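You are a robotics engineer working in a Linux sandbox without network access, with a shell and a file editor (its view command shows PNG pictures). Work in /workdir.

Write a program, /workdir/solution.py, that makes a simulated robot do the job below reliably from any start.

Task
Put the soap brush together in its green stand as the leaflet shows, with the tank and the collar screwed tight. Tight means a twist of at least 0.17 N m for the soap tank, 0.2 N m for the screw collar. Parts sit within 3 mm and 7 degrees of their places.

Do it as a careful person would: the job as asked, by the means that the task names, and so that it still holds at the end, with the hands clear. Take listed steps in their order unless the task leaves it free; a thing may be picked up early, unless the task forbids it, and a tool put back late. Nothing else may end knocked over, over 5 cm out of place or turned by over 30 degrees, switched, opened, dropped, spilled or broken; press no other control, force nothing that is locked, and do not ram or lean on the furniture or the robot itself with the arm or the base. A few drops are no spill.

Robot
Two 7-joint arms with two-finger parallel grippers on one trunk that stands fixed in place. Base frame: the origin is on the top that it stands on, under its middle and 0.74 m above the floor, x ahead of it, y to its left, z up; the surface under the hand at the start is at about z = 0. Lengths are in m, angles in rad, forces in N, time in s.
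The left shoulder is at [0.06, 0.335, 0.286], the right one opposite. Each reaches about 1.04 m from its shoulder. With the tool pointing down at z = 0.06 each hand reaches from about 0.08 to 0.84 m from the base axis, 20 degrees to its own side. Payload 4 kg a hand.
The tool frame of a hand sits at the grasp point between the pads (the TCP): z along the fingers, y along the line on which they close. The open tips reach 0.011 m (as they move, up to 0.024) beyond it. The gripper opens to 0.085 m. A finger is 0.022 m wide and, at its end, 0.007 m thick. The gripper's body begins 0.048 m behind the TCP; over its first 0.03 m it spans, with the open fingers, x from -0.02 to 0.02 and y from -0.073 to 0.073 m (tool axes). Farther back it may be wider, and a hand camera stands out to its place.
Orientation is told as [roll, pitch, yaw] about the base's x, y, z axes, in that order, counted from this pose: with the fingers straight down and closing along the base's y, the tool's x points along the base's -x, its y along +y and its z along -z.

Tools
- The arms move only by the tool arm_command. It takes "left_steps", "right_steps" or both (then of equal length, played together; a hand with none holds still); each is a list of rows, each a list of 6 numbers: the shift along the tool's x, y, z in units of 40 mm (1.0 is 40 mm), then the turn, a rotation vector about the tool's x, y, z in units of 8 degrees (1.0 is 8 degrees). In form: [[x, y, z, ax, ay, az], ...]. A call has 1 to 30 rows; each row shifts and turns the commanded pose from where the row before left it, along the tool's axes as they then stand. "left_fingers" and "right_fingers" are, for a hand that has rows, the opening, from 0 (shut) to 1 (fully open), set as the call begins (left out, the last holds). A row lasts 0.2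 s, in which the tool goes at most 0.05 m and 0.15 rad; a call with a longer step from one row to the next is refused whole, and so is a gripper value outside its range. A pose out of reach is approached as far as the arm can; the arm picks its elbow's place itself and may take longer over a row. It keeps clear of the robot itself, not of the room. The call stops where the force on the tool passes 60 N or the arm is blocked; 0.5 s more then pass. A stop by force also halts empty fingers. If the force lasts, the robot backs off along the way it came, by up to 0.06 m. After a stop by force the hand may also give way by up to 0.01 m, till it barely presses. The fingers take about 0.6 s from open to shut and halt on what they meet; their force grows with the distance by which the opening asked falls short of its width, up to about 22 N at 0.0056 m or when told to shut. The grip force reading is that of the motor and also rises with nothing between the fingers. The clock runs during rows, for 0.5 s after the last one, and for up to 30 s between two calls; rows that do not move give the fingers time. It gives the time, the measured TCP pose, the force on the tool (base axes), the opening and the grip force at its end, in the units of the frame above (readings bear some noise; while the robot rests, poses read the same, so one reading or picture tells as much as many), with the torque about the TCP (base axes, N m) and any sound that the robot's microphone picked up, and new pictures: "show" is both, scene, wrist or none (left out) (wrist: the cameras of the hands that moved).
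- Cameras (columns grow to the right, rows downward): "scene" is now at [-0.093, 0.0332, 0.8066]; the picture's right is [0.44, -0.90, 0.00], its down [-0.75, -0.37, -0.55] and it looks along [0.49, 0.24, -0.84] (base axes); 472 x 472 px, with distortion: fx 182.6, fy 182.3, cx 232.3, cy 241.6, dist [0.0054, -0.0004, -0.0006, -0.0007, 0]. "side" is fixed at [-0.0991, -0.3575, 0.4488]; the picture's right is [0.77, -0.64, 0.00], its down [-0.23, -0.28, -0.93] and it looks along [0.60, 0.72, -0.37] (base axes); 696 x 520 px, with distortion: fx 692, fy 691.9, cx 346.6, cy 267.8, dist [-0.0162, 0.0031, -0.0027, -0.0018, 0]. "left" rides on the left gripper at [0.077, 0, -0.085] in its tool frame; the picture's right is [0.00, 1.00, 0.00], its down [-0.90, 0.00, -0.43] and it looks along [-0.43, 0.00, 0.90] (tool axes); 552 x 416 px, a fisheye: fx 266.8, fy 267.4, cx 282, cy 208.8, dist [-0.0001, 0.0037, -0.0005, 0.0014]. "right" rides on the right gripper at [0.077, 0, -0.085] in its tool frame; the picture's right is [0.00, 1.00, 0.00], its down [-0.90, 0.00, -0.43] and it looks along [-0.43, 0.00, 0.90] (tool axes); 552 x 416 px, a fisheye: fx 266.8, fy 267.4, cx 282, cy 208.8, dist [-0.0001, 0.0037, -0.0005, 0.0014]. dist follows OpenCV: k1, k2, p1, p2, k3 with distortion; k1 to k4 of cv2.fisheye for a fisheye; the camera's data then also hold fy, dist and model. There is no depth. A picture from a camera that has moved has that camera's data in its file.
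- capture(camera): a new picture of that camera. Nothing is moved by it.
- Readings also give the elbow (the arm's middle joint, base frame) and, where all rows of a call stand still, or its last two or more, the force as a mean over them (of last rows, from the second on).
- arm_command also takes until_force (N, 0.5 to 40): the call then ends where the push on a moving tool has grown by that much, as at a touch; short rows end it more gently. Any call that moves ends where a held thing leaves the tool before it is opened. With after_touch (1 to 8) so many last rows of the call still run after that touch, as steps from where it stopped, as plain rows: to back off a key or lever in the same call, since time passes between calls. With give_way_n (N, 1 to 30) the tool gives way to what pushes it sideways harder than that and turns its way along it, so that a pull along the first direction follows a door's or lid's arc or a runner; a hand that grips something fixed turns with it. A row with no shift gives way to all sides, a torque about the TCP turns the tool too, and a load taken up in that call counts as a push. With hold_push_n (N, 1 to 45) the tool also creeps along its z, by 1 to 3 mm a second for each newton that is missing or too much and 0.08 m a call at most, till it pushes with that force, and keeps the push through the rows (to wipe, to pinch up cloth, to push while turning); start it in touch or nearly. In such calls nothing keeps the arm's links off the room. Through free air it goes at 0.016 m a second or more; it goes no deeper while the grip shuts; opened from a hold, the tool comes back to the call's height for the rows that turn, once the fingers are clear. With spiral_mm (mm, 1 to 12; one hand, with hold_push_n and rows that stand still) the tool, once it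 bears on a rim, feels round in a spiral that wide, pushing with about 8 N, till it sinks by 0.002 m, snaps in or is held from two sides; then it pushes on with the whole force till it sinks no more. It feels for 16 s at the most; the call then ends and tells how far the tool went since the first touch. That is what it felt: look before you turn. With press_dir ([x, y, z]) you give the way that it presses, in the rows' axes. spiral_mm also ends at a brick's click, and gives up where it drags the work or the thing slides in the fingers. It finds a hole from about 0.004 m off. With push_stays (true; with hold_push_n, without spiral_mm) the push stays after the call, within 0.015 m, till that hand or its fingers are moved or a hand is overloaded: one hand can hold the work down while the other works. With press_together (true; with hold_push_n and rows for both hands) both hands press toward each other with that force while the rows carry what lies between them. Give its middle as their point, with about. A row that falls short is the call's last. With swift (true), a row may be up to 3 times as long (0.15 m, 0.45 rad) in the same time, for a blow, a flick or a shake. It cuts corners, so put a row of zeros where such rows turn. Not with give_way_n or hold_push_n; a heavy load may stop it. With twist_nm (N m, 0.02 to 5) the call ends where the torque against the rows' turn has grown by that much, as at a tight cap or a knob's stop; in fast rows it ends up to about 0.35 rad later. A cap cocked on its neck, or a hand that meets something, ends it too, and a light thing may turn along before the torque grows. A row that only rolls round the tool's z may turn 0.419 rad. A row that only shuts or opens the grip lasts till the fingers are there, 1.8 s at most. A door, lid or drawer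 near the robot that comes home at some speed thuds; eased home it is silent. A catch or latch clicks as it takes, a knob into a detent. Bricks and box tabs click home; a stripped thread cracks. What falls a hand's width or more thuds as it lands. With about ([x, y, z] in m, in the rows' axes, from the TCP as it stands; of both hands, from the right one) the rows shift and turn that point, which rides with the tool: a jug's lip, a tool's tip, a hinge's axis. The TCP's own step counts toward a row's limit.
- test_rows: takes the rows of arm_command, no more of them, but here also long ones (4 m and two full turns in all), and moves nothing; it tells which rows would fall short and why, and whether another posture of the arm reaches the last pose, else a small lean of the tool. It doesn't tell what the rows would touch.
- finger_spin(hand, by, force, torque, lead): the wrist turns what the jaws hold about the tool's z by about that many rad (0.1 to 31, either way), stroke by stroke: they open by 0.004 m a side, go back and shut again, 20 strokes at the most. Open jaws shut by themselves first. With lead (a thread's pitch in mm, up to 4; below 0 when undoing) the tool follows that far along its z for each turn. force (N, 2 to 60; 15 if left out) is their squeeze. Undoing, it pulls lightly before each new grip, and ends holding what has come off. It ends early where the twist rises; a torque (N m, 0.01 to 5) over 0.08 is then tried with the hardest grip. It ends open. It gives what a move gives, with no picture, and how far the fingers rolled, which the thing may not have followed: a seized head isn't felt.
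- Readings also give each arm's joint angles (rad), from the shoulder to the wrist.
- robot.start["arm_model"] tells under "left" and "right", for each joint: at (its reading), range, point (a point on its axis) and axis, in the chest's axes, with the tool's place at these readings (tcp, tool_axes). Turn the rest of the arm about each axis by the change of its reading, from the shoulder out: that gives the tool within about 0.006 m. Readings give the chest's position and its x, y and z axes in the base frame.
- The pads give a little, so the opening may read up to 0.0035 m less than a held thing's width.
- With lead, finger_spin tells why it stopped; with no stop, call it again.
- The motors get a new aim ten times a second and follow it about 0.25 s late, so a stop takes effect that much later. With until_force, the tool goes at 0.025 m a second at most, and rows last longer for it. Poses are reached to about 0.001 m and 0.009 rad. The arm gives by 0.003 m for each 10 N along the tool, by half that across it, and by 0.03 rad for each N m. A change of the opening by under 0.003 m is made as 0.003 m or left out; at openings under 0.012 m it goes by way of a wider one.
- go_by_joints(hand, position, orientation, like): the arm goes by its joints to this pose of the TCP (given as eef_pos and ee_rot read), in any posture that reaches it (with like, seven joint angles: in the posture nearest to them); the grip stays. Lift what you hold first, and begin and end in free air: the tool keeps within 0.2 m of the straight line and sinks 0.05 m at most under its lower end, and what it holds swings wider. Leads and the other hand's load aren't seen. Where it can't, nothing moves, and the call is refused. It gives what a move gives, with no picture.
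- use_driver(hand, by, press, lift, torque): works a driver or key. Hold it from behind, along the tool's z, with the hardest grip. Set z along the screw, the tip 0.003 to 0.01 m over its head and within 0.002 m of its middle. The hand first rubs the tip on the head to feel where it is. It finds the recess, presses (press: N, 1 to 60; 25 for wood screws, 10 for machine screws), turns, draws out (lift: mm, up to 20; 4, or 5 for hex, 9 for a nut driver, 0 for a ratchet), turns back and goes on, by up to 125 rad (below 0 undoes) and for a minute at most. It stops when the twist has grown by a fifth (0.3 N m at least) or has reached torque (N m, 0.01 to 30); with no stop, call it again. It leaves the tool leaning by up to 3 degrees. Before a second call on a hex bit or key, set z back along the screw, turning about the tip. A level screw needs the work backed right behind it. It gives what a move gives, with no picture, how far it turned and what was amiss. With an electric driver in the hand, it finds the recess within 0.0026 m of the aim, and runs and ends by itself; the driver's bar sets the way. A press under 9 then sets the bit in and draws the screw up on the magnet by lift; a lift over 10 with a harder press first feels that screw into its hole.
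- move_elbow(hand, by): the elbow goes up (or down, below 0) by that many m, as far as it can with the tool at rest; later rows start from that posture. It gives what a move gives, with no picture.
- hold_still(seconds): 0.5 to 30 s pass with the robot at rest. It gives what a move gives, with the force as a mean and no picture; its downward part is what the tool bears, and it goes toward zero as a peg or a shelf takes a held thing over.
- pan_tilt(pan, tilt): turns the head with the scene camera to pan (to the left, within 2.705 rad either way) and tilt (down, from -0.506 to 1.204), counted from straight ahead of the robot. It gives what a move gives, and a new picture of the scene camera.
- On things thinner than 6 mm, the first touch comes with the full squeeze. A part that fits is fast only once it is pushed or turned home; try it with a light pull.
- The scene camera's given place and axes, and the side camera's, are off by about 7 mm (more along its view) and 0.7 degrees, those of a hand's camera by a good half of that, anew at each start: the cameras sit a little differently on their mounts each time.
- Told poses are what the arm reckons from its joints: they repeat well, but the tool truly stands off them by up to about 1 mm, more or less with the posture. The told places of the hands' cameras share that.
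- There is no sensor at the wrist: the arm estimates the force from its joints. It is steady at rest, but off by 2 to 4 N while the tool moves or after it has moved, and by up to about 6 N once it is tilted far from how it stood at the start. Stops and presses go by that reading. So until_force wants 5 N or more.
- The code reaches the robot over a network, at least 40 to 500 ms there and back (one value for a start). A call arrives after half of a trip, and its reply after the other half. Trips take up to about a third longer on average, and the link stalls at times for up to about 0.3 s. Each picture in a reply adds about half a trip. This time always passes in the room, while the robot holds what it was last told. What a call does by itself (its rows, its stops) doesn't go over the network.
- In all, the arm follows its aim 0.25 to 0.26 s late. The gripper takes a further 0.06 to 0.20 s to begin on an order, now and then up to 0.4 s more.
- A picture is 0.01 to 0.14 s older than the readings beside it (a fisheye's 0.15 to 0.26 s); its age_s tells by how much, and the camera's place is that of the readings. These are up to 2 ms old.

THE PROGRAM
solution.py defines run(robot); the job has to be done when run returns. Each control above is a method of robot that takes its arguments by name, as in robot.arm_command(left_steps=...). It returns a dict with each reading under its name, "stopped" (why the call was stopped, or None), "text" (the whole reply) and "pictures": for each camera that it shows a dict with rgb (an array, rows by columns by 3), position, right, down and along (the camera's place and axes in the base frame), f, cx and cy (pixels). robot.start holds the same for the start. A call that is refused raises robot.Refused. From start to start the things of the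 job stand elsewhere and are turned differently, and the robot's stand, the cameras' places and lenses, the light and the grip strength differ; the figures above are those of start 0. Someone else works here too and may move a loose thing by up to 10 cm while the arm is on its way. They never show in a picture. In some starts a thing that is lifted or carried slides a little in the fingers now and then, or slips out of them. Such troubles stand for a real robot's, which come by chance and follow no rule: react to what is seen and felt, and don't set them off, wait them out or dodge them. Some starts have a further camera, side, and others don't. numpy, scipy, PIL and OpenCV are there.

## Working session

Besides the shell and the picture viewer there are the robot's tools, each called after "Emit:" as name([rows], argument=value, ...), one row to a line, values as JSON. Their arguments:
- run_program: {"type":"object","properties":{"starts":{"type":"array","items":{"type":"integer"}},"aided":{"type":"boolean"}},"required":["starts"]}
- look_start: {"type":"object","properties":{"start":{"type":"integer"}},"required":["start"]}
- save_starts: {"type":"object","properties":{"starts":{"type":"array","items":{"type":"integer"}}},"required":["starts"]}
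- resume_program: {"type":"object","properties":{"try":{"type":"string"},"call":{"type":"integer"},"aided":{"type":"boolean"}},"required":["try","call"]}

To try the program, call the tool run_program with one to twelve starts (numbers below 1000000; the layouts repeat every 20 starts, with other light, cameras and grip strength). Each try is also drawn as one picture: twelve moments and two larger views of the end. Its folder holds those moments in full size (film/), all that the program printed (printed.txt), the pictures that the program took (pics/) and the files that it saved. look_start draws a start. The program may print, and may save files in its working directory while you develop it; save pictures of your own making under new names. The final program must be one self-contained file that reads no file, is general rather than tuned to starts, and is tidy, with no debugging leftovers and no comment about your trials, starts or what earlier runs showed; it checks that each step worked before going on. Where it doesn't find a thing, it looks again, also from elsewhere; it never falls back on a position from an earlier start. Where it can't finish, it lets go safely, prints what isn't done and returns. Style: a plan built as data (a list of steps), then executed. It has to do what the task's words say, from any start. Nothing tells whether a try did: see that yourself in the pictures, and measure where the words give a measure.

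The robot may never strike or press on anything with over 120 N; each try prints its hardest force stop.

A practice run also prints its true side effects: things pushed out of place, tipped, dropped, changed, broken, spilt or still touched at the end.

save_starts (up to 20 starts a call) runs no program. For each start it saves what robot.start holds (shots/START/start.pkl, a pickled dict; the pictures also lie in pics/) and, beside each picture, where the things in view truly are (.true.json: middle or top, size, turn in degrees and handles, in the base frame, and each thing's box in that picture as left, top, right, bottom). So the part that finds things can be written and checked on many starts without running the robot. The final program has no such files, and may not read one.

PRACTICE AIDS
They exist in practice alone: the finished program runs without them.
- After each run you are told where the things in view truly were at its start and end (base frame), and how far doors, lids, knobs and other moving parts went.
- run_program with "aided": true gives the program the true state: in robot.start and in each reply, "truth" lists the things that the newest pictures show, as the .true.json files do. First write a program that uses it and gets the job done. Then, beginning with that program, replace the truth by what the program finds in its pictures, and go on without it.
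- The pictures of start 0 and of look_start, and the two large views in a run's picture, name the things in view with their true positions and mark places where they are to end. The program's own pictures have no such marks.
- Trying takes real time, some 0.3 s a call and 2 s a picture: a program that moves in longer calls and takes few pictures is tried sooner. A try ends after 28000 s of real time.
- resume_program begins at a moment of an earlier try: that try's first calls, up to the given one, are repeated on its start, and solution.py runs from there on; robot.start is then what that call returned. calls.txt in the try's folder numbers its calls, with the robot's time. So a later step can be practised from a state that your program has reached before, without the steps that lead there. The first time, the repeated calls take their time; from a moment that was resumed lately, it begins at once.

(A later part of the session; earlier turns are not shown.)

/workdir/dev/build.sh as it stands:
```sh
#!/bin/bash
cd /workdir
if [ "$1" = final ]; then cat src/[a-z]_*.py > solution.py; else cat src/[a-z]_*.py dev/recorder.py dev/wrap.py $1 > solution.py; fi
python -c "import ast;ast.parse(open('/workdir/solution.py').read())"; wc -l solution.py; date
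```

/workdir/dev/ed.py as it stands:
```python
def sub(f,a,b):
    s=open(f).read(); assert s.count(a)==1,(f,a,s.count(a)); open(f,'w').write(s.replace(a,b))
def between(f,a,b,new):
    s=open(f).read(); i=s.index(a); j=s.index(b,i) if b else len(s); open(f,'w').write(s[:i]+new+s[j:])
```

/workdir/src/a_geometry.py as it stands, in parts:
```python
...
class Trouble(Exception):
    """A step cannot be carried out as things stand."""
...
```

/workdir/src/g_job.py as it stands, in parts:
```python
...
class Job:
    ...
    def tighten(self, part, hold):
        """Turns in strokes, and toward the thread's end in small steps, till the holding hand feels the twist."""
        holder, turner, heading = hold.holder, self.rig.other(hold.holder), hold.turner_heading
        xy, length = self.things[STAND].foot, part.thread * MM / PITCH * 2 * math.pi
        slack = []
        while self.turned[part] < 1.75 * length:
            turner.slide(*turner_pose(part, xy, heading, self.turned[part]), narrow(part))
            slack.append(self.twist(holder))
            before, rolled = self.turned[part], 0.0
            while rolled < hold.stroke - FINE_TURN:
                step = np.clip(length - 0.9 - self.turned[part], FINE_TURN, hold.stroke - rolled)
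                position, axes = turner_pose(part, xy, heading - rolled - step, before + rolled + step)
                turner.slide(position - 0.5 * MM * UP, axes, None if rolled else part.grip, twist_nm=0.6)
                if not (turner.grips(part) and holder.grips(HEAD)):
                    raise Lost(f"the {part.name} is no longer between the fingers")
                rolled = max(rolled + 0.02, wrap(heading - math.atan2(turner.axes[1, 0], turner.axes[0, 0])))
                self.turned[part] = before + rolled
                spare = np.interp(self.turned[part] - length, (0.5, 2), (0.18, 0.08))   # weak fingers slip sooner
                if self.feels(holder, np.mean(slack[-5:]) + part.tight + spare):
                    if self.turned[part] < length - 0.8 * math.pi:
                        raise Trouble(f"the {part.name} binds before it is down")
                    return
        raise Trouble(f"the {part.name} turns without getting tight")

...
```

```bash
cd /workdir && grep -n "Setback" -B6 -A60 runs/035_start82/log.txt | cut -c1-190 | grep -v "go_ " | head -70; grep -h "fingers=0.188" runs/035_*/log.txt | cut -c1-170
```

```text
92-  # check_loose [-0.1 -0.3  0. ]
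93-66 t116 arm r 2 force=8 fingers=0.316 457.9 252.9 36.5 r -0.004 -0.002 -2.355 F -1.5 1.3 1.8 Tz 0.15 w 0.0265 0.0 q3 0.009   
94-67 t118 arm r 2 fingers=0 457.6 252.9 36.4 r -0.004 -0.002 -2.355 F -1.4 1.5 1.3 Tz 0.16 w 0.0129 39.7 q3 0.009   
95-68 t119 arm r 2  457.7 252.4 111.2 r -0.004 -0.002 -2.355 F -2.7 -1.8 0.7 Tz 0.14 w 0.0129 39.6 q3 0.009   spring(458,253,88,158,0)
96-== insert pump spring
97-69 t121 arm r 16  336.8 274.8 119.8 r 0.0 -0.002 -2.233 F -2.4 -0.2 0.2 Tz 0.0 w 0.0 31.8 q3 -0.016 STOP in row 7 (right hand): the held thing left the tool  spring(363,275,13,163,0)
98:PRINT Setback: the right hand fell short of its aim (stopped in row 7 (right hand): the held thing left the tool; the commanded pose is now the measured one).
99-== let_go 
100-70 t122 arm r 2 fingers=0.165 336.9 275.0 120.1 r 0.0 0.0 -2.233 F -2.1 0.0 0.2 Tz 0.0 w 0.014 0.1 q3 -0.016   
101-71 t125 arm r 2 force=20 336.8 275.1 170.2 r 0.0 0.0 -2.233 F -1.4 1.5 0.2 Tz -0.09 w 0.014 0.1 q3 -0.016   
105-== find 
106-75 t134 arm r 2 fingers=1 330.5 -479.2 339.6 r 0.0 0.003 1.74 F -1.6 0.9 1.3 Tz 0.07 w 0.0851 0.0 q3 0.077   
109-78 PIC left find  wall 144 
112-81 PIC left find  wall 149 
116-85 PIC right find  wall 158 
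118-87 PIC right find  wall 162 
120-89 PIC right find  wall 166 
122-91 PIC right find  wall 171 
125-94 PIC right find  wall 176 
128-97 PIC left find  wall 181 
130-99 PIC left find  wall 184 
133-102 PIC left find  wall 190 
134-  # fit_stacked bristle head [  7.8 -12.3   0. ] 0.40 0.49
135-  # fit_stacked bristle head [-1.3 -0.3  0. ] 0.84 0.78
136-  # fit_stacked bristle head [0.2 3.9 0. ] 0.53 0.73
137-  # fit_stacked bristle head [-0.1  2.4  0. ] 0.78 0.70
138-== review_stack 
144-108 PIC right review_stack  wall 204 
145-  # fit_stacked bristle head [-0.2  0.4  0. ] 0.64 0.80
146-  # fit_stacked pump spring [-138.3   10.5   50. ] 0.24 0.00
147-  # fit_stacked soap valve [ 0.5  0.4 -0.8] 0.78 0.75
148-  # sight stand[-0.2 -0.6  0. ] head[-0.2  0.4  0. ] valve[-0.2  0.4 -0.8] tank[0.4 1.1 0. ] button[-0.4  1.2  0.2] collar[-0.5  0.7  0. ] piston[ 0.4  0.2 -0.2]
149-== seek pump spring
151-110 PIC right seek pump spring wall 213 
153-112 PIC right seek pump spring wall 217 
154-  # judge_fallen pump spring [-0.8  0.4  0. ] l0 h0 0.49
155-  # judge_fallen pump spring [ 19.1 -59.1   0. ] l0 h0 0.00
156-  # search_near [-0.8  0.4  0. ] l0 h0
157-  # choose_grasp ('right', 0.018, 0.0, 1.83, 1.83)
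158-== pick pump spring
241 t433 arm l 2 fingers=0.188 381.9 204.1 31.5 r 0.002 0.002 -2.877 F -3.3 0.0 2.6 Tz 0.09 w 0.0184 8.3 q3 0.0   
180 t352 arm l 2 fingers=0.188 263.6 61.5 31.4 r 0.003 -0.002 -1.311 F 0.2 1.4 1.4 Tz 0.17 w 0.0192 6.5 q3 0.038   button(263,62,10,-57,1)
280 t523 arm r 2 fingers=0.188 227.4 45.6 31.5 r 0.0 0.002 -1.831 F -0.8 2.2 0.1 Tz 0.2 w 0.0184 8.5 q3 -0.019   button(227,46,10,50,1)
253 t528 arm r 2 fingers=0.188 443.2 -128.6 31.9 r 0.0 -0.002 -1.831 F -0.2 -1.4 3.4 Tz 0.04 w 0.0194 6.1 q3 -0.005   
186 t317 arm r 2 fingers=0.188 360.5 135.5 31.8 r 0.0 -0.002 -3.142 F -1.0 1.1 2.5 Tz 0.08 w 0.0189 8.7 q3 -0.005   
215 t505 arm l 2 fingers=0.188 474.3 173.0 31.8 r 0.0 0.002 0.265 F 0.6 -0.7 0.9 Tz -0.08 w 0.0179 9.8 q3 -0.047   button(474,173,10,-105,0)
268 t511 arm r 2 fingers=0.188 400.1 48.6 31.0 r 0.0 0.0 -2.354 F 1.0 1.0 -0.9 Tz 0.13 w 0.0192 7.0 q3 0.01   
179 t340 arm r 2 fingers=0.188 276.0 -26.1 31.7 r 0.002 0.004 0.26 F -1.0 3.1 -1.8 Tz 0.01 w 0.0188 8.1 q3 -0.031   
193 t362 arm l 2 fingers=0.188 404.6 191.6 31.3 r 0.0 0.0 -2.622 F 1.0 -0.9 -2.2 Tz 0.03 w 0.0179 9.8 q3 -0.007   
184 t327 arm r 2 fingers=0.188 427.9 -16.9 30.9 r -0.002 -0.002 0.262 F 2.4 -1.4 1.5 Tz 0.12 w 0.0189 6.8 q3 -0.051   button(428,-17,10,-178,1)
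```

```bash
cd /workdir && cat > /tmp/cl.py <<'EOF'
import re,glob,sys,numpy as np,collections
E=collections.defaultdict(list)
for f in sorted(sum([glob.glob(f'/workdir/runs/{p}*/log.txt') for p in sys.argv[1:]],[])):
    tag=None;k=0
    for l in open(f):
        if l.startswith('=='): tag=l[3:].strip();k=0
        m=re.match(r'  # check_loose \[(.*)\]',l)
        if m: k+=1;E[tag,k].append((round(float(np.hypot(*map(float,m.group(1).split()[:2]))),1),f.split('/')[-2][9:]))
for k,v in sorted(E.items()): print(k,len(v),sorted(v)[-4:],'med',np.median([x[0] for x in v]))
EOF
python /tmp/cl.py 035 030; sed -n 146,154p runs/035_start83/log.txt | cut -c1-200
```

```text
('pick bristle head', 1) 16 [(1.0, '52'), (1.0, '81'), (1.1, '54'), (1.3, '57')] med 0.9
('pick bristle head', 2) 16 [(0.9, '84'), (1.2, '90'), (1.4, '54'), (2.5, '57')] med 0.5
('pick pump button', 1) 15 [(0.8, '89'), (1.1, '82'), (1.3, '42'), (2.0, '90')] med 0.6
('pick pump button', 2) 15 [(0.7, '54'), (0.8, '87'), (1.0, '42'), (1.2, '82')] med 0.4
('pick pump piston', 1) 17 [(1.0, '80'), (1.0, '83'), (1.0, '85'), (1.1, '42')] med 0.8
('pick pump piston', 2) 17 [(0.7, '90'), (0.8, '83'), (1.1, '80'), (1.3, '85')] med 0.6
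('pick pump spring', 1) 24 [(344.2, '57'), (344.3, '57'), (349.4, '57'), (350.5, '57')] med 1.1
('pick pump spring', 2) 22 [(1.6, '52'), (3.1, '83'), (342.7, '57'), (347.5, '57')] med 0.8500000000000001
('pick screw collar', 1) 18 [(0.9, '54'), (0.9, '87'), (1.1, '51'), (1.2, '42')] med 0.6
('pick screw collar', 2) 17 [(1.3, '51'), (1.3, '83'), (1.3, '90'), (1.9, '84')] med 0.8
('pick soap tank', 1) 17 [(0.9, '42'), (0.9, '48'), (0.9, '86'), (1.0, '89')] med 0.6
('pick soap tank', 2) 17 [(1.1, '85'), (1.1, '86'), (1.2, '83'), (1.2, '89')] med 0.9
('pick soap valve', 1) 17 [(0.9, '80'), (1.0, '42'), (1.1, '48'), (1.4, '84')] med 0.5
('pick soap valve', 2) 16 [(0.6, '82'), (0.8, '80'), (1.0, '83'), (1.3, '57')] med 0.5
== pick pump spring
103 t228 arm l 2 fingers=0.458 270.2 81.8 81.0 r -0.004 0.0 -2.618 F 0.7 1.2 1.7 Tz -0.06 w 0.0391 0.0 q3 0.003   
104 t230 go_ l 0  267.1 78.6 111.0 r 0.0 0.0 -2.356 F -0.2 2.0 -0.3 Tz -0.12 w 0.0391 0.0 q3 0.017   
105 PIC left pick pump spring wall 228 
  # check_loose [-1.3 -0.9  0. ]
106 t232 arm l 3 fingers=0.458 267.4 79.6 62.5 r -0.002 0.0 -2.356 F -0.1 1.5 2.1 Tz 0.0 w 0.0391 0.2 q3 0.016   
107 PIC left pick pump spring wall 231 
  # check_loose [1.7 2.6 0. ]
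108 t234 arm l 1  271.1 82.1 62.7 r -0.002 0.0 -2.356 F -1.8 0.6 1.7 Tz 0.01 w 0.0391 0.1 q3 0.016   
```

```bash
cd /workdir && cat > /tmp/e.py <<'EOF'
exec(open('/workdir/dev/ed.py').read())
G='src/g_job.py'
sub(G,'''        slack = []
''','''        slack, stiff = [], []       # the twist that is read with the fingers open; where the thread went hard too early
''')
sub(G,'''                    if self.turned[part] < length - 0.8 * math.pi:
                        raise Trouble(f"the {part.name} binds before it is down")
                    return
''','''                    if self.turned[part] > length:
                        return
                    stiff += [before] if self.turned[part] < length - 0.8 * math.pi else []
            if len(stiff) > 2:
                self.turned[part] = stiff[0]
                raise Trouble(f"the {part.name} binds before it is down")
''')
EOF
python /tmp/e.py && dev/build.sh && python dev/mock.py dev/rooms.pkl 3; nproc
```

```text
1737 solution.py
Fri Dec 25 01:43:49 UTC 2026
The brush is put together and screwed tight.
3 t=567 calls 229 pics 44 cpu 5 l17 l17 l17 r16 r18 HOLD-r42/q3=0.0,q5=-0.6,s1.1 hops6 r17 hops6 r17 HOLD-r41/q3=0.0,q5=-0.6,s1.1 hops6 hops7
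2
```

Emit:
run_program(starts=[57,88,91,92,93,94,95,96,97,98,99], aided=true)

```text
start 57: the program ran to its end; ended at 561 s after 324 calls; force stops 0; side effects: none; picture: runs/036_start57/film.png
truly, at the start (base frame, m): brush stand middle [0.462, 0.207, 0.011], turned -2.0 degrees; bristle head middle [0.275, 0.308, 0.019], turned 91.0 degrees; soap valve middle [0.329, 0.091, 0.013], turned 39.0 degrees; pump spring middle [0.275, 0.015, 0.013], turned 145.0 degrees; pump piston middle [0.411, 0.077, 0.014], turned 50.0 degrees; pump button middle [0.339, -0.124, 0.01], turned 47.0 degrees; soap tank middle [0.398, -0.01, 0.026], turned -85.0 degrees; screw collar middle [0.483, 0.121, 0.007], turned -79.0 degrees; leaflet middle [0.637, 0.11, 0.133], turned -90.0 degrees; caddy divider middle [0.328, -0.193, 0.081], turned 0.0 degrees; pesto dip middle [0.534, 0.475, 0.024], turned -90.0 degrees; plate hoop middle [0.328, -0.223, 0.052], turned -90.0 degrees; olive slice middle [0.411, 0.51, 0.021], turned -90.0 degrees; short rail middle [0.51, -0.285, 0.005], turned -90.0 degrees; plate hoop middle [0.328, -0.253, 0.052], turned -90.0 degrees; serving board middle [0.429, 0.51, 0.005], turned -90.0 degrees
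truly, at the end (base frame, m): brush stand middle [0.461, 0.207, 0.011], turned -2.0 degrees; bristle head middle [0.46, 0.207, 0.025], turned 79.0 degrees; soap valve middle [0.46, 0.208, 0.047], turned 43.0 degrees; pump spring middle [0.459, 0.208, 0.063], turned 144.0 degrees; pump piston middle [0.46, 0.208, 0.08], turned 51.0 degrees; pump button middle [0.46, 0.208, 0.096], turned 60.0 degrees; soap tank middle [0.46, 0.207, 0.06], turned -69.0 degrees; screw collar middle [0.46, 0.207, 0.086], turned -91.0 degrees; plate hoop middle [0.328, -0.373, 0.052], turned -90.0 degrees; plate hoop middle [0.328, -0.343, 0.052], turned -90.0 degrees; plate hoop middle [0.328, -0.313, 0.052], turned -90.0 degrees; plate hoop middle [0.328, -0.283, 0.052], turned -90.0 degrees; salami slice middle [0.329, 0.51, 0.021], turned -90.0 degrees; drainer base middle [0.373, -0.575, 0.016], turned -90.0 degrees; olive slice middle [0.411, 0.51, 0.021], turned -90.0 degrees; long rail middle [0.226, -0.41, 0.005], turned -90.0 degrees
79 Setback: the pump spring has slid in the fingers.
324 The brush is put together and screwed tight.
324 t=561 wall=887

start 88: the program ran to its end; ended at 808 s after 394 calls; force stops 0; side effects: none; picture: runs/036_start88/film.png
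truly, at the start (base frame, m): brush stand middle [0.163, 0.209, 0.011], turned -77.0 degrees; bristle head middle [0.371, 0.431, 0.019], turned -171.0 degrees; soap valve middle [0.364, 0.199, 0.013], turned 85.0 degrees; pump spring middle [0.467, 0.287, 0.013], turned 158.0 degrees; pump piston middle [0.433, 0.375, 0.014], turned 70.0 degrees; pump button middle [0.19, 0.106, 0.01], turned -101.0 degrees; soap tank middle [0.326, 0.064, 0.026], turned 82.0 degrees; screw collar middle [0.443, 0.143, 0.007], turned 162.0 degrees; garlic dip middle [0.494, 0.645, 0.024], turned -90.0 degrees; olive slice middle [0.411, 0.61, 0.021], turned -90.0 degrees; pesto dip middle [0.534, 0.575, 0.024], turned -90.0 degrees; serving board middle [0.429, 0.61, 0.005], turned -90.0 degrees; salami slice middle [0.329, 0.61, 0.021], turned -90.0 degrees; caddy divider middle [0.328, -0.093, 0.081], turned 0.0 degrees; plate hoop middle [0.328, -0.123, 0.052], turned -90.0 degrees; plate hoop middle [0.328, -0.153, 0.052], turned -90.0 degrees
truly, at the end (base frame, m): brush stand middle [0.163, 0.21, 0.011], turned -76.0 degrees; bristle head middle [0.162, 0.211, 0.025], turned -158.0 degrees; soap valve middle [0.161, 0.211, 0.047], turned 103.0 degrees; pump spring middle [0.161, 0.211, 0.063], turned -166.0 degrees; pump piston middle [0.161, 0.211, 0.08], turned 89.0 degrees; pump button middle [0.161, 0.211, 0.096], turned -102.0 degrees; soap tank middle [0.162, 0.211, 0.06], turned 110.0 degrees; screw collar middle [0.162, 0.211, 0.086], turned 164.0 degrees; salami slice middle [0.329, 0.61, 0.021], turned -90.0 degrees; olive slice middle [0.411, 0.61, 0.021], turned -90.0 degrees; drainer base middle [0.373, -0.475, 0.016], turned -90.0 degrees; plate hoop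 middle [0.328, -0.273, 0.052], turned -90.0 degrees; serving board middle [0.429, 0.61, 0.005], turned -90.0 degrees; garlic dip middle [0.494, 0.645, 0.024], turned -90.0 degrees; plate hoop middle [0.328, -0.243, 0.052], turned -90.0 degrees; pesto dip middle [0.534, 0.575, 0.024], turned -90.0 degrees
84 Setback: the pump piston is not where it stood.
394 The brush is put together and screwed tight.
394 t=808 wall=1209

start 91: the program ran to its end; ended at 1062 s after 468 calls; force stops 0; side effects: none; picture: runs/036_start91/film.png
truly, at the start (base frame, m): brush stand middle [0.186, 0.262, 0.011], turned -2.0 degrees; bristle head middle [0.352, 0.142, 0.019], turned 164.0 degrees; soap valve middle [0.324, 0.269, 0.013], turned -87.0 degrees; pump spring middle [0.505, 0.047, 0.013], turned 150.0 degrees; pump piston middle [0.394, 0.067, 0.014], turned -107.0 degrees; pump button middle [0.273, -0.024, 0.01], turned -122.0 degrees; soap tank middle [0.18, 0.042, 0.026], turned 142.0 degrees; screw collar middle [0.463, 0.238, 0.007], turned -36.0 degrees; olive slice middle [0.411, 0.51, 0.021], turned -90.0 degrees; caddy divider middle [0.328, -0.193, 0.081], turned 0.0 degrees; salami slice middle [0.329, 0.51, 0.021], turned -90.0 degrees; leaflet middle [0.637, 0.11, 0.133], turned -90.0 degrees; garlic dip middle [0.494, 0.545, 0.024], turned -90.0 degrees; serving board middle [0.429, 0.51, 0.005], turned -90.0 degrees; pesto dip middle [0.534, 0.475, 0.024], turned -90.0 degrees; plate hoop middle [0.328, -0.223, 0.052], turned -90.0 degrees
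truly, at the end (base frame, m): brush stand middle [0.186, 0.262, 0.011], turned -2.0 degrees; bristle head middle [0.316, 0.195, 0.019], turned 168.0 degrees; soap valve middle [0.324, 0.269, 0.013], turned -87.0 degrees; pump spring middle [0.505, 0.047, 0.013], turned 150.0 degrees; pump piston middle [0.394, 0.067, 0.014], turned -107.0 degrees; pump button middle [0.273, -0.024, 0.01], turned -122.0 degrees; soap tank middle [0.255, 0.092, 0.026], turned -143.0 degrees; screw collar middle [0.463, 0.238, 0.007], turned -36.0 degrees; plate hoop middle [0.328, -0.373, 0.052], turned -90.0 degrees; plate hoop middle [0.328, -0.343, 0.052], turned -90.0 degrees; plate hoop middle [0.328, -0.313, 0.052], turned -90.0 degrees; plate hoop middle [0.328, -0.283, 0.052], turned -90.0 degrees; salami slice middle [0.329, 0.51, 0.021], turned -90.0 degrees; drainer base middle [0.373, -0.575, 0.016], turned -90.0 degrees; olive slice middle [0.411, 0.51, 0.021], turned -90.0 degrees; long rail middle [0.226, -0.41, 0.005], turned -90.0 degrees
34 Setback: the bristle head is not where it stood.
86 Setback: the fingers did not close on the bristle head.
138 Setback: the fingers did not close on the bristle head.
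191 Setback: the fingers did not close on the bristle head.
243 Setback: the fingers did not close on the bristle head.
317 Setback: the right hand fell short of its aim (stopped in row 2 (right hand): the held thing left the tool; the commanded pose is now the measured one).
368 Setback: the fingers did not close on the bristle head.
420 Setback: the fingers did not close on the bristle head.
468 Not done: fit the bristle head, fit the soap valve, fit the pump spring, fit the pump piston, fit the soap tank, screw the soap tank, fit the pump button, fit the screw collar, screw the screw collar.
468 t=1062 wall=997

start 92: the program ran to its end; ended at 1167 s after 632 calls; force stops 0; side effects: none; picture: runs/036_start92/film.png
truly, at the start (base frame, m): brush stand middle [0.244, 0.165, 0.011], turned 25.0 degrees; bristle head middle [0.316, 0.287, 0.019], turned 166.0 degrees; soap valve middle [0.248, 0.356, 0.013], turned 57.0 degrees; pump spring middle [0.383, 0.276, 0.013], turned 40.0 degrees; pump piston middle [0.429, 0.277, 0.014], turned -151.0 degrees; pump button middle [0.085, 0.22, 0.01], turned -93.0 degrees; soap tank middle [0.331, 0.041, 0.026], turned 174.0 degrees; screw collar middle [0.359, -0.033, 0.007], turned -17.0 degrees; caddy divider middle [0.278, -0.093, 0.081], turned 0.0 degrees; plate hoop middle [0.278, -0.123, 0.052], turned -90.0 degrees; plate hoop middle [0.278, -0.153, 0.052], turned -90.0 degrees; leaflet middle [0.578, 0.226, 0.133], turned -92.0 degrees; plate hoop middle [0.278, -0.183, 0.052], turned -90.0 degrees; pesto dip middle [0.484, 0.575, 0.024], turned -90.0 degrees; olive slice middle [0.361, 0.61, 0.021], turned -90.0 degrees; garlic dip middle [0.444, 0.645, 0.024], turned -90.0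 degrees
truly, at the end (base frame, m): brush stand middle [0.236, 0.179, 0.011], turned -3.0 degrees; bristle head middle [0.236, 0.179, 0.025], turned 73.0 degrees; soap valve middle [0.236, 0.179, 0.047], turned -38.0 degrees; pump spring middle [0.235, 0.179, 0.063], turned -41.0 degrees; pump piston middle [0.236, 0.179, 0.08], turned 117.0 degrees; pump button middle [0.236, 0.179, 0.096], turned -109.0 degrees; soap tank middle [0.236, 0.179, 0.06], turned 68.0 degrees; screw collar middle [0.236, 0.179, 0.086], turned 0.0 degrees; olive slice middle [0.361, 0.61, 0.021], turned -90.0 degrees; salami slice middle [0.279, 0.61, 0.021], turned -90.0 degrees; drainer base middle [0.323, -0.475, 0.016], turned -90.0 degrees; garlic dip middle [0.444, 0.645, 0.024], turned -90.0 degrees; serving board middle [0.379, 0.61, 0.005], turned -90.0 degrees; plate hoop middle [0.278, -0.273, 0.052], turned -90.0 degrees; pesto dip middle [0.484, 0.575, 0.024], turned -90.0 degrees; leaflet middle [0.587, -0.475, 0.133], turned -90.0 degrees
98 Setback: the soap tank is not where it stood.
243 Setback: the left hand fell short of its aim (stopped in row 1 (left hand): the torque grew by the amount asked; the commanded pose is now the measured one).
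250 Setback: the right hand fell short of its aim (out of reach).
289 Setback: the left hand fell short of its aim (stopped in row 1 (left hand): the torque grew by the amount asked; the commanded pose is now the measured one).
296 Setback: the right hand fell short of its aim (out of reach).
340 Setback: the right hand fell short of its aim (stopped in row 1 (right hand): the torque grew by the amount asked; the commanded pose is now the measured one).
387 Setback: the right hand fell short of its aim (stopped in row 1 (right hand): the torque grew by the amount asked; the commanded pose is now the measured one).
457 Setback: the right arm is refused every way.
475 Setback: the right arm is refused every way.
497 Setback: the right arm is refused every way.
632 The brush is put together and screwed tight.
632 t=1167 wall=1564

start 93: the program ran to its end; ended at 603 s after 294 calls; force stops 0; side effects: none; picture: runs/036_start93/film.png
truly, at the start (base frame, m): brush stand middle [0.465, 0.295, 0.011], turned -95.0 degrees; bristle head middle [0.36, 0.255, 0.019], turned 49.0 degrees; soap valve middle [0.284, 0.233, 0.013], turned 62.0 degrees; pump spring middle [0.34, 0.066, 0.013], turned -41.0 degrees; pump piston middle [0.223, -0.031, 0.014], turned -30.0 degrees; pump button middle [0.369, -0.049, 0.01], turned 137.0 degrees; soap tank middle [0.255, 0.122, 0.026], turned 71.0 degrees; screw collar middle [0.343, 0.136, 0.007], turned 90.0 degrees; olive slice middle [0.411, 0.51, 0.021], turned -90.0 degrees; pesto dip middle [0.534, 0.475, 0.024], turned -90.0 degrees; garlic dip middle [0.494, 0.545, 0.024], turned -90.0 degrees; serving board middle [0.429, 0.51, 0.005], turned -90.0 degrees; salami slice middle [0.329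, 0.51, 0.021], turned -90.0 degrees; caddy divider middle [0.328, -0.193, 0.081], turned 0.0 degrees; leaflet middle [0.637, 0.11, 0.133], turned -90.0 degrees; plate hoop middle [0.328, -0.223, 0.052], turned -90.0 degrees
truly, at the end (base frame, m): brush stand middle [0.465, 0.295, 0.011], turned -95.0 degrees; bristle head middle [0.466, 0.296, 0.025], turned 63.0 degrees; soap valve middle [0.466, 0.296, 0.047], turned 77.0 degrees; pump spring middle [0.466, 0.296, 0.063], turned 3.0 degrees; pump piston middle [0.466, 0.295, 0.08], turned 44.0 degrees; pump button middle [0.466, 0.295, 0.096], turned 178.0 degrees; soap tank middle [0.466, 0.296, 0.06], turned 115.0 degrees; screw collar middle [0.466, 0.296, 0.086], turned 107.0 degrees; plate hoop middle [0.328, -0.373, 0.052], turned -90.0 degrees; plate hoop middle [0.328, -0.343, 0.052], turned -90.0 degrees; plate hoop middle [0.328, -0.313, 0.052], turned -90.0 degrees; plate hoop middle [0.328, -0.283, 0.052], turned -90.0 degrees; salami slice middle [0.329, 0.51, 0.021], turned -90.0 degrees; drainer base middle [0.373, -0.575, 0.016], turned -90.0 degrees; olive slice middle [0.411, 0.51, 0.021], turned -90.0 degrees; plate hoop middle [0.328, -0.253, 0.052], turned -90.0 degrees
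294 The brush is put together and screwed tight.
294 t=603 wall=956

start 94: the program ran to its end; ended at 591 s after 335 calls; force stops 0; side effects: none; picture: runs/036_start94/film.png
truly, at the start (base frame, m): brush stand middle [0.217, 0.182, 0.011], turned -4.0 degrees; bristle head middle [0.231, 0.081, 0.019], turned -161.0 degrees; soap valve middle [0.443, 0.158, 0.013], turned -15.0 degrees; pump spring middle [0.299, 0.255, 0.013], turned 177.0 degrees; pump piston middle [0.337, -0.033, 0.014], turned -104.0 degrees; pump button middle [0.3, 0.203, 0.01], turned 115.0 degrees; soap tank middle [0.402, 0.092, 0.026], turned -11.0 degrees; screw collar middle [0.216, -0.107, 0.007], turned 157.0 degrees; pesto dip middle [0.484, 0.475, 0.024], turned -90.0 degrees; garlic dip middle [0.444, 0.545, 0.024], turned -90.0 degrees; leaflet middle [0.573, 0.126, 0.133], turned -90.0 degrees; caddy divider middle [0.278, -0.193, 0.081], turned 0.0 degrees; olive slice middle [0.361, 0.51, 0.021], turned -90.0 degrees; serving board middle [0.379, 0.51, 0.005], turned -90.0 degrees; plate hoop middle [0.278, -0.223, 0.052], turned -90.0 degrees; plate hoop middle [0.278, -0.253, 0.052], turned -90.0 degrees
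truly, at the end (base frame, m): brush stand middle [0.217, 0.182, 0.011], turned -3.0 degrees; bristle head middle [0.217, 0.183, 0.025], turned -161.0 degrees; soap valve middle [0.216, 0.183, 0.047], turned 0.0 degrees; pump spring middle [0.216, 0.184, 0.063], turned 177.0 degrees; pump piston middle [0.217, 0.184, 0.08], turned -74.0 degrees; pump button middle [0.217, 0.183, 0.096], turned 130.0 degrees; soap tank middle [0.217, 0.183, 0.06], turned 4.0 degrees; screw collar middle [0.217, 0.183, 0.086], turned 157.0 degrees; plate hoop middle [0.278, -0.373, 0.052], turned -90.0 degrees; plate hoop middle [0.278, -0.343, 0.052], turned -90.0 degrees; plate hoop middle [0.278, -0.313, 0.052], turned -90.0 degrees; plate hoop middle [0.278, -0.283, 0.052], turned -90.0 degrees; drainer base middle [0.323, -0.575, 0.016], turned -90.0 degrees; garlic dip middle [0.444, 0.545, 0.024], turned -90.0 degrees; olive slice middle [0.361, 0.51, 0.021], turned -90.0 degrees; salami slice middle [0.279, 0.51, 0.021], turned -90.0 degrees
335 The brush is put together and screwed tight.
335 t=591 wall=1058

start 95: the program ran to its end; ended at 571 s after 342 calls; force stops 0; side effects: none; picture: runs/036_start95/film.png
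truly, at the start (base frame, m): brush stand middle [0.337, -0.042, 0.011], turned -22.0 degrees; bristle head middle [0.296, 0.29, 0.019], turned 111.0 degrees; soap valve middle [0.454, 0.18, 0.013], turned -134.0 degrees; pump spring middle [0.508, 0.182, 0.013], turned 73.0 degrees; pump piston middle [0.288, 0.21, 0.014], turned -166.0 degrees; pump button middle [0.364, 0.168, 0.01], turned 179.0 degrees; soap tank middle [0.367, 0.102, 0.026], turned -18.0 degrees; screw collar middle [0.238, 0.057, 0.007], turned -11.0 degrees; caddy divider middle [0.328, -0.193, 0.081], turned 0.0 degrees; pesto dip middle [0.534, 0.475, 0.024], turned -90.0 degrees; plate hoop middle [0.328, -0.223, 0.052], turned -90.0 degrees; garlic dip middle [0.494, 0.545, 0.024], turned -90.0 degrees; olive slice middle [0.411, 0.51, 0.021], turned -90.0 degrees; plate hoop middle [0.328, -0.253, 0.052], turned -90.0 degrees; serving board middle [0.429, 0.51, 0.005], turned -90.0 degrees; plate hoop middle [0.328, -0.283, 0.052], turned -90.0 degrees
truly, at the end (base frame, m): brush stand middle [0.336, -0.045, 0.011], turned -22.0 degrees; bristle head middle [0.336, -0.046, 0.025], turned 71.0 degrees; soap valve middle [0.336, -0.045, 0.047], turned -162.0 degrees; pump spring middle [0.336, -0.045, 0.063], turned 42.0 degrees; pump piston middle [0.336, -0.046, 0.08], turned 135.0 degrees; pump button middle [0.336, -0.046, 0.096], turned 179.0 degrees; soap tank middle [0.336, -0.046, 0.06], turned -58.0 degrees; screw collar middle [0.336, -0.046, 0.086], turned -35.0 degrees; plate hoop middle [0.328, -0.373, 0.052], turned -90.0 degrees; plate hoop middle [0.328, -0.343, 0.052], turned -90.0 degrees; plate hoop middle [0.328, -0.313, 0.052], turned -90.0 degrees; plate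 hoop middle [0.328, -0.283, 0.052], turned -90.0 degrees; salami slice middle [0.329, 0.51, 0.021], turned -90.0 degrees; drainer base middle [0.373, -0.575, 0.016], turned -90.0 degrees; olive slice middle [0.411, 0.51, 0.021], turned -90.0 degrees; long rail middle [0.226, -0.41, 0.005], turned -90.0 degrees
193 Setback: the right hand fell short of its aim (out of reach).
195 Setback: the right hand fell short of its aim (out of reach).
342 The brush is put together and screwed tight.
342 t=571 wall=1015

start 96: the program ran to its end; ended at 585 s after 316 calls; force stops 0; side effects: none; picture: runs/036_start96/film.png
truly, at the start (base frame, m): brush stand middle [0.428, 0.189, 0.011], turned -76.0 degrees; bristle head middle [0.276, 0.151, 0.019], turned -173.0 degrees; soap valve middle [0.338, 0.299, 0.013], turned -56.0 degrees; pump spring middle [0.311, 0.094, 0.013], turned -35.0 degrees; pump piston middle [0.391, 0.057, 0.014], turned -125.0 degrees; pump button middle [0.29, 0.031, 0.01], turned 69.0 degrees; soap tank middle [0.217, -0.028, 0.026], turned 97.0 degrees; screw collar middle [0.476, 0.032, 0.007], turned -117.0 degrees; garlic dip middle [0.494, 0.545, 0.024], turned -90.0 degrees; pesto dip middle [0.534, 0.475, 0.024], turned -90.0 degrees; olive slice middle [0.411, 0.51, 0.021], turned -90.0 degrees; serving board middle [0.429, 0.51, 0.005], turned -90.0 degrees; caddy divider middle [0.328, -0.193, 0.081], turned 0.0 degrees; salami slice middle [0.329, 0.51, 0.021], turned -90.0 degrees; plate hoop middle [0.328, -0.223, 0.052], turned -90.0 degrees; plate hoop middle [0.328, -0.253, 0.052], turned -90.0 degrees
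truly, at the end (base frame, m): brush stand middle [0.429, 0.189, 0.011], turned -76.0 degrees; bristle head middle [0.429, 0.19, 0.025], turned -143.0 degrees; soap valve middle [0.429, 0.19, 0.047], turned -56.0 degrees; pump spring middle [0.43, 0.19, 0.063], turned -5.0 degrees; pump piston middle [0.43, 0.19, 0.08], turned -94.0 degrees; pump button middle [0.43, 0.19, 0.096], turned 69.0 degrees; soap tank middle [0.429, 0.19, 0.06], turned 141.0 degrees; screw collar middle [0.429, 0.19, 0.086], turned -109.0 degrees; plate hoop middle [0.328, -0.373, 0.052], turned -90.0 degrees; plate hoop middle [0.328, -0.343, 0.052], turned -90.0 degrees; plate hoop middle [0.328, -0.313, 0.052], turned -90.0 degrees; plate hoop middle [0.328, -0.283, 0.052], turned -90.0 degrees; salami slice middle [0.329, 0.51, 0.021], turned -90.0 degrees; drainer base middle [0.373, -0.575, 0.016], turned -90.0 degrees; olive slice middle [0.411, 0.51, 0.021], turned -90.0 degrees; long rail middle [0.226, -0.41, 0.005], turned -90.0 degrees
46 Setback: the soap valve is not where it stood.
316 The brush is put together and screwed tight.
316 t=585 wall=988

start 97: the program ran to its end; ended at 582 s after 308 calls; force stops 0; side effects: none; picture: runs/036_start97/film.png
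truly, at the start (base frame, m): brush stand middle [0.462, 0.207, 0.011], turned -2.0 degrees; bristle head middle [0.275, 0.308, 0.019], turned 91.0 degrees; soap valve middle [0.329, 0.091, 0.013], turned 39.0 degrees; pump spring middle [0.275, 0.015, 0.013], turned 145.0 degrees; pump piston middle [0.411, 0.077, 0.014], turned 50.0 degrees; pump button middle [0.339, -0.124, 0.01], turned 47.0 degrees; soap tank middle [0.398, -0.01, 0.026], turned -85.0 degrees; screw collar middle [0.483, 0.121, 0.007], turned -79.0 degrees; pesto dip middle [0.534, 0.475, 0.024], turned -90.0 degrees; olive slice middle [0.411, 0.51, 0.021], turned -90.0 degrees; garlic dip middle [0.494, 0.545, 0.024], turned -90.0 degrees; serving board middle [0.429, 0.51, 0.005], turned -90.0 degrees; salami slice middle [0.329, 0.51, 0.021], turned -90.0 degrees; caddy divider middle [0.328, -0.193, 0.081], turned 0.0 degrees; plate hoop middle [0.328, -0.223, 0.052], turned -90.0 degrees; plate hoop middle [0.328, -0.253, 0.052], turned -90.0 degrees
truly, at the end (base frame, m): brush stand middle [0.462, 0.207, 0.011], turned -2.0 degrees; bristle head middle [0.463, 0.209, 0.025], turned 74.0 degrees; soap valve middle [0.463, 0.209, 0.047], turned 36.0 degrees; pump spring middle [0.463, 0.209, 0.063], turned 140.0 degrees; pump piston middle [0.463, 0.209, 0.08], turned 44.0 degrees; pump button middle [0.463, 0.209, 0.096], turned 58.0 degrees; soap tank middle [0.463, 0.209, 0.06], turned -72.0 degrees; screw collar middle [0.463, 0.209, 0.086], turned -94.0 degrees; plate hoop middle [0.328, -0.373, 0.052], turned -90.0 degrees; plate hoop middle [0.328, -0.343, 0.052], turned -90.0 degrees; plate hoop middle [0.328, -0.313, 0.052], turned -90.0 degrees; plate hoop middle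 [0.328, -0.283, 0.052], turned -90.0 degrees; salami slice middle [0.329, 0.51, 0.021], turned -90.0 degrees; drainer base middle [0.373, -0.575, 0.016], turned -90.0 degrees; olive slice middle [0.411, 0.51, 0.021], turned -90.0 degrees; plate hoop middle [0.328, -0.253, 0.052], turned -90.0 degrees
308 The brush is put together and screwed tight.
308 t=582 wall=975

start 98: the program ran to its end; ended at 699 s after 345 calls; force stops 0; side effects: none; picture: runs/036_start98/film.png
truly, at the start (base frame, m): brush stand middle [0.119, 0.077, 0.011], turned 180.0 degrees; bristle head middle [0.452, 0.317, 0.019], turned -66.0 degrees; soap valve middle [0.308, 0.189, 0.013], turned 85.0 degrees; pump spring middle [0.427, 0.191, 0.013], turned 118.0 degrees; pump piston middle [0.294, -0.033, 0.014], turned 89.0 degrees; pump button middle [0.41, 0.019, 0.01], turned -78.0 degrees; soap tank middle [0.299, 0.063, 0.026], turned 176.0 degrees; screw collar middle [0.318, 0.244, 0.007], turned -89.0 degrees; pesto dip middle [0.534, 0.475, 0.024], turned -90.0 degrees; garlic dip middle [0.494, 0.545, 0.024], turned -90.0 degrees; caddy divider middle [0.328, -0.193, 0.081], turned 0.0 degrees; olive slice middle [0.411, 0.51, 0.021], turned -90.0 degrees; serving board middle [0.429, 0.51, 0.005], turned -90.0 degrees; plate hoop middle [0.328, -0.223, 0.052], turned -90.0 degrees; plate hoop middle [0.328, -0.253, 0.052], turned -90.0 degrees; salami slice middle [0.329, 0.51, 0.021], turned -90.0 degrees
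truly, at the end (base frame, m): brush stand middle [0.119, 0.077, 0.011], turned 180.0 degrees; bristle head middle [0.12, 0.077, 0.025], turned -129.0 degrees; soap valve middle [0.12, 0.076, 0.047], turned 36.0 degrees; pump spring middle [0.121, 0.077, 0.063], turned 70.0 degrees; pump piston middle [0.121, 0.076, 0.08], turned 71.0 degrees; pump button middle [0.12, 0.077, 0.096], turned -54.0 degrees; soap tank middle [0.12, 0.077, 0.06], turned 142.0 degrees; screw collar middle [0.12, 0.077, 0.086], turned -107.0 degrees; plate hoop middle [0.328, -0.373, 0.052], turned -90.0 degrees; plate hoop middle [0.328, -0.343, 0.052], turned -90.0 degrees; plate hoop middle [0.328, -0.313, 0.052], turned -90.0 degrees; plate hoop middle [0.328, -0.283, 0.052], turned -90.0 degrees; salami slice middle [0.329, 0.51, 0.021], turned -90.0 degrees; drainer base middle [0.373, -0.575, 0.016], turned -90.0 degrees; olive slice middle [0.411, 0.51, 0.021], turned -90.0 degrees; plate hoop middle [0.328, -0.253, 0.052], turned -90.0 degrees
206 Setback: the screw collar is not where it stood.
345 The brush is put together and screwed tight.
345 t=698 wall=1106

start 99: the program ran to its end; ended at 598 s after 312 calls; force stops 0; side effects: none; picture: runs/036_start99/film.png
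truly, at the start (base frame, m): brush stand middle [0.285, 0.287, 0.011], turned -47.0 degrees; bristle head middle [0.339, -0.02, 0.019], turned 76.0 degrees; soap valve middle [0.482, 0.168, 0.013], turned 7.0 degrees; pump spring middle [0.482, 0.036, 0.013], turned 110.0 degrees; pump piston middle [0.354, 0.145, 0.014], turned 39.0 degrees; pump button middle [0.417, 0.249, 0.01], turned -18.0 degrees; soap tank middle [0.283, 0.158, 0.026], turned 16.0 degrees; screw collar middle [0.433, 0.093, 0.007], turned -88.0 degrees; garlic dip middle [0.494, 0.545, 0.024], turned -90.0 degrees; olive slice middle [0.411, 0.51, 0.021], turned -90.0 degrees; pesto dip middle [0.534, 0.475, 0.024], turned -90.0 degrees; serving board middle [0.429, 0.51, 0.005], turned -90.0 degrees; salami slice middle [0.329, 0.51, 0.021], turned -90.0 degrees; leaflet middle [0.637, 0.11, 0.133], turned -90.0 degrees; caddy divider middle [0.328, -0.193, 0.081], turned 0.0 degrees; leaflet middle [0.677, 0.82, 0.145], turned -90.0 degrees
truly, at the end (base frame, m): brush stand middle [0.285, 0.287, 0.011], turned -47.0 degrees; bristle head middle [0.283, 0.287, 0.025], turned 92.0 degrees; soap valve middle [0.283, 0.286, 0.047], turned 26.0 degrees; pump spring middle [0.282, 0.286, 0.063], turned 141.0 degrees; pump piston middle [0.283, 0.286, 0.08], turned 56.0 degrees; pump button middle [0.283, 0.287, 0.096], turned -17.0 degrees; soap tank middle [0.283, 0.287, 0.06], turned 15.0 degrees; screw collar middle [0.283, 0.287, 0.086], turned -69.0 degrees; plate hoop middle [0.328, -0.373, 0.052], turned -90.0 degrees; plate hoop middle [0.328, -0.343, 0.052], turned -90.0 degrees; plate hoop middle [0.328, -0.313, 0.052], turned -90.0 degrees; plate hoop middle [0.328, -0.283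, 0.052], turned -90.0 degrees; salami slice middle [0.329, 0.51, 0.021], turned -90.0 degrees; drainer base middle [0.373, -0.575, 0.016], turned -90.0 degrees; olive slice middle [0.411, 0.51, 0.021], turned -90.0 degrees; long rail middle [0.226, -0.41, 0.005], turned -90.0 degrees
38 Setback: the bristle head has slid in the fingers.
312 The brush is put together and screwed tight.
312 t=598 wall=938
```

```bash
cd /workdir && L=runs/036_start91/log.txt; grep -n "Setback" $L | head -3; awk 'NR>=36 && NR<=135' $L | grep -v "go_ \|PIC .* find" | cut -c1-230
```

```text
40:PRINT Setback: the bristle head is not where it stood.
110:PRINT Setback: the fingers did not close on the bristle head.
181:PRINT Setback: the fingers did not close on the bristle head.
32 PIC right pick bristle head wall 91 
  # check_loose [ 0.5 -0.3  0. ]
33 t70 arm r 3 fingers=0.934 352.7 142.3 70.1 r 0.0 0.003 -2.091 F -2.0 0.0 0.5 Tz -0.1 w 0.0792 0.0 q3 -0.024   head(323,185,19,167,0)
34 PIC right pick bristle head wall 93 head(316,195,19,168,0)
PRINT Setback: the bristle head is not where it stood.
== let_go 
35 t72 arm r 2 fingers=1 352.5 142.1 70.4 r 0.0 0.003 -2.091 F -2.0 0.0 0.4 Tz -0.09 w 0.0851 0.1 q3 -0.024   
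36 t77 arm r 3 force=20 352.6 142.0 170.2 r 0.0 0.003 -2.091 F -1.3 0.5 -1.2 Tz -0.29 w 0.0851 0.1 q3 -0.035   
== find 
  # fit_stacked stand [ 1.5 -0.2  0. ] 0.63 0.75
  # fit_stacked stand [0.6 0.6 0. ] 0.64 0.85
  # fit_stacked stand [1.2 0.3 0. ] 0.84 0.83
  # fit_stacked stand [1.4 0.1 0. ] 0.66 0.76
== review_stack 
72 PIC right review_stack  wall 185 
  # fit_stacked stand [ 0.5 -0.   0. ] 0.56 0.80
  # sight stand[ 0.5 -0.   0. ] tank[136.7 151.1   0. ] button[-0.   0.4  0.2] collar[-0.2  0.4  0. ] valve[ 0.5  0.5 -0.7] spring[0.5 0.5 0. ] piston[ 0.9  0.2 -0.2]
== seek bristle head
75 PIC right seek bristle head wall 196 
77 PIC right seek bristle head wall 204 
  # judge_fallen bristle head [-137.1 -152.4    0. ] l180 h-8 0.58
  # search_near [-137.1 -152.4    0. ] l180 h-8
== stand_up bristle head
  # choose_lift ('right', 0.009, 0.0, -0.35, 1.22)
== pick bristle head
78 t174 arm r 2 fingers=0.941 178.0 43.7 109.0 r 0.005 0.001 -2.096 F -2.9 0.4 0.5 Tz -0.02 w 0.0803 0.0 q3 -0.031   
80 PIC right pick bristle head wall 212 
  # check_loose [-140.1 -151.9    0. ]
81 t179 arm r 3 fingers=0.941 181.1 42.6 71.6 r -0.002 -0.347 3.003 F -2.3 1.3 -0.2 Tz -0.12 w 0.0803 0.0 q3 -0.024   
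82 PIC right pick bristle head wall 215 
  # check_loose [-138.1 -152.7    0. ]
83 t180 arm r 1  182.3 41.3 71.7 r -0.004 -0.346 3.003 F -2.8 -0.2 -0.5 Tz -0.15 w 0.08 0.2 q3 -0.023   
84 t183 arm r 3 force=8 fingers=0.8 182.7 41.1 30.3 r 0.0 -0.354 3.002 F -2.9 -1.1 -1.3 Tz 0.0 w 0.068 0.1 q3 -0.049   
85 t185 arm r 2 fingers=0 182.8 41.5 30.5 r 0.0 -0.354 3.002 F -2.7 -0.2 -0.6 Tz -0.1 w 0.0515 37.5 q3 -0.049   tank(180,42,26,141,0)
86 t187 arm r 4 fingers=0 182.8 41.5 30.5 r 0.0 -0.354 3.002 F -2.8 -0.3 -0.6 Tz -0.09 w 0.0515 37.7 q3 -0.049   
PRINT Setback: the fingers did not close on the bristle head.
== let_go 
87 t188 arm r 2 fingers=0.771 182.8 41.5 30.4 r 0.0 -0.354 3.002 F -2.7 -0.3 -0.5 Tz -0.11 w 0.0656 0.0 q3 -0.049   
88 t195 arm r 4 force=20 182.8 41.5 170.2 r 0.0 -0.353 3.002 F -2.2 -0.8 -0.9 Tz -0.3 w 0.0653 0.0 q3 0.0   
== find 
92 t203 arm r 2 fingers=1 329.6 -480.2 340.0 r 0.002 0.0 1.74 F -2.5 1.0 0.1 Tz -0.09 w 0.0851 0.0 q3 0.253   
```

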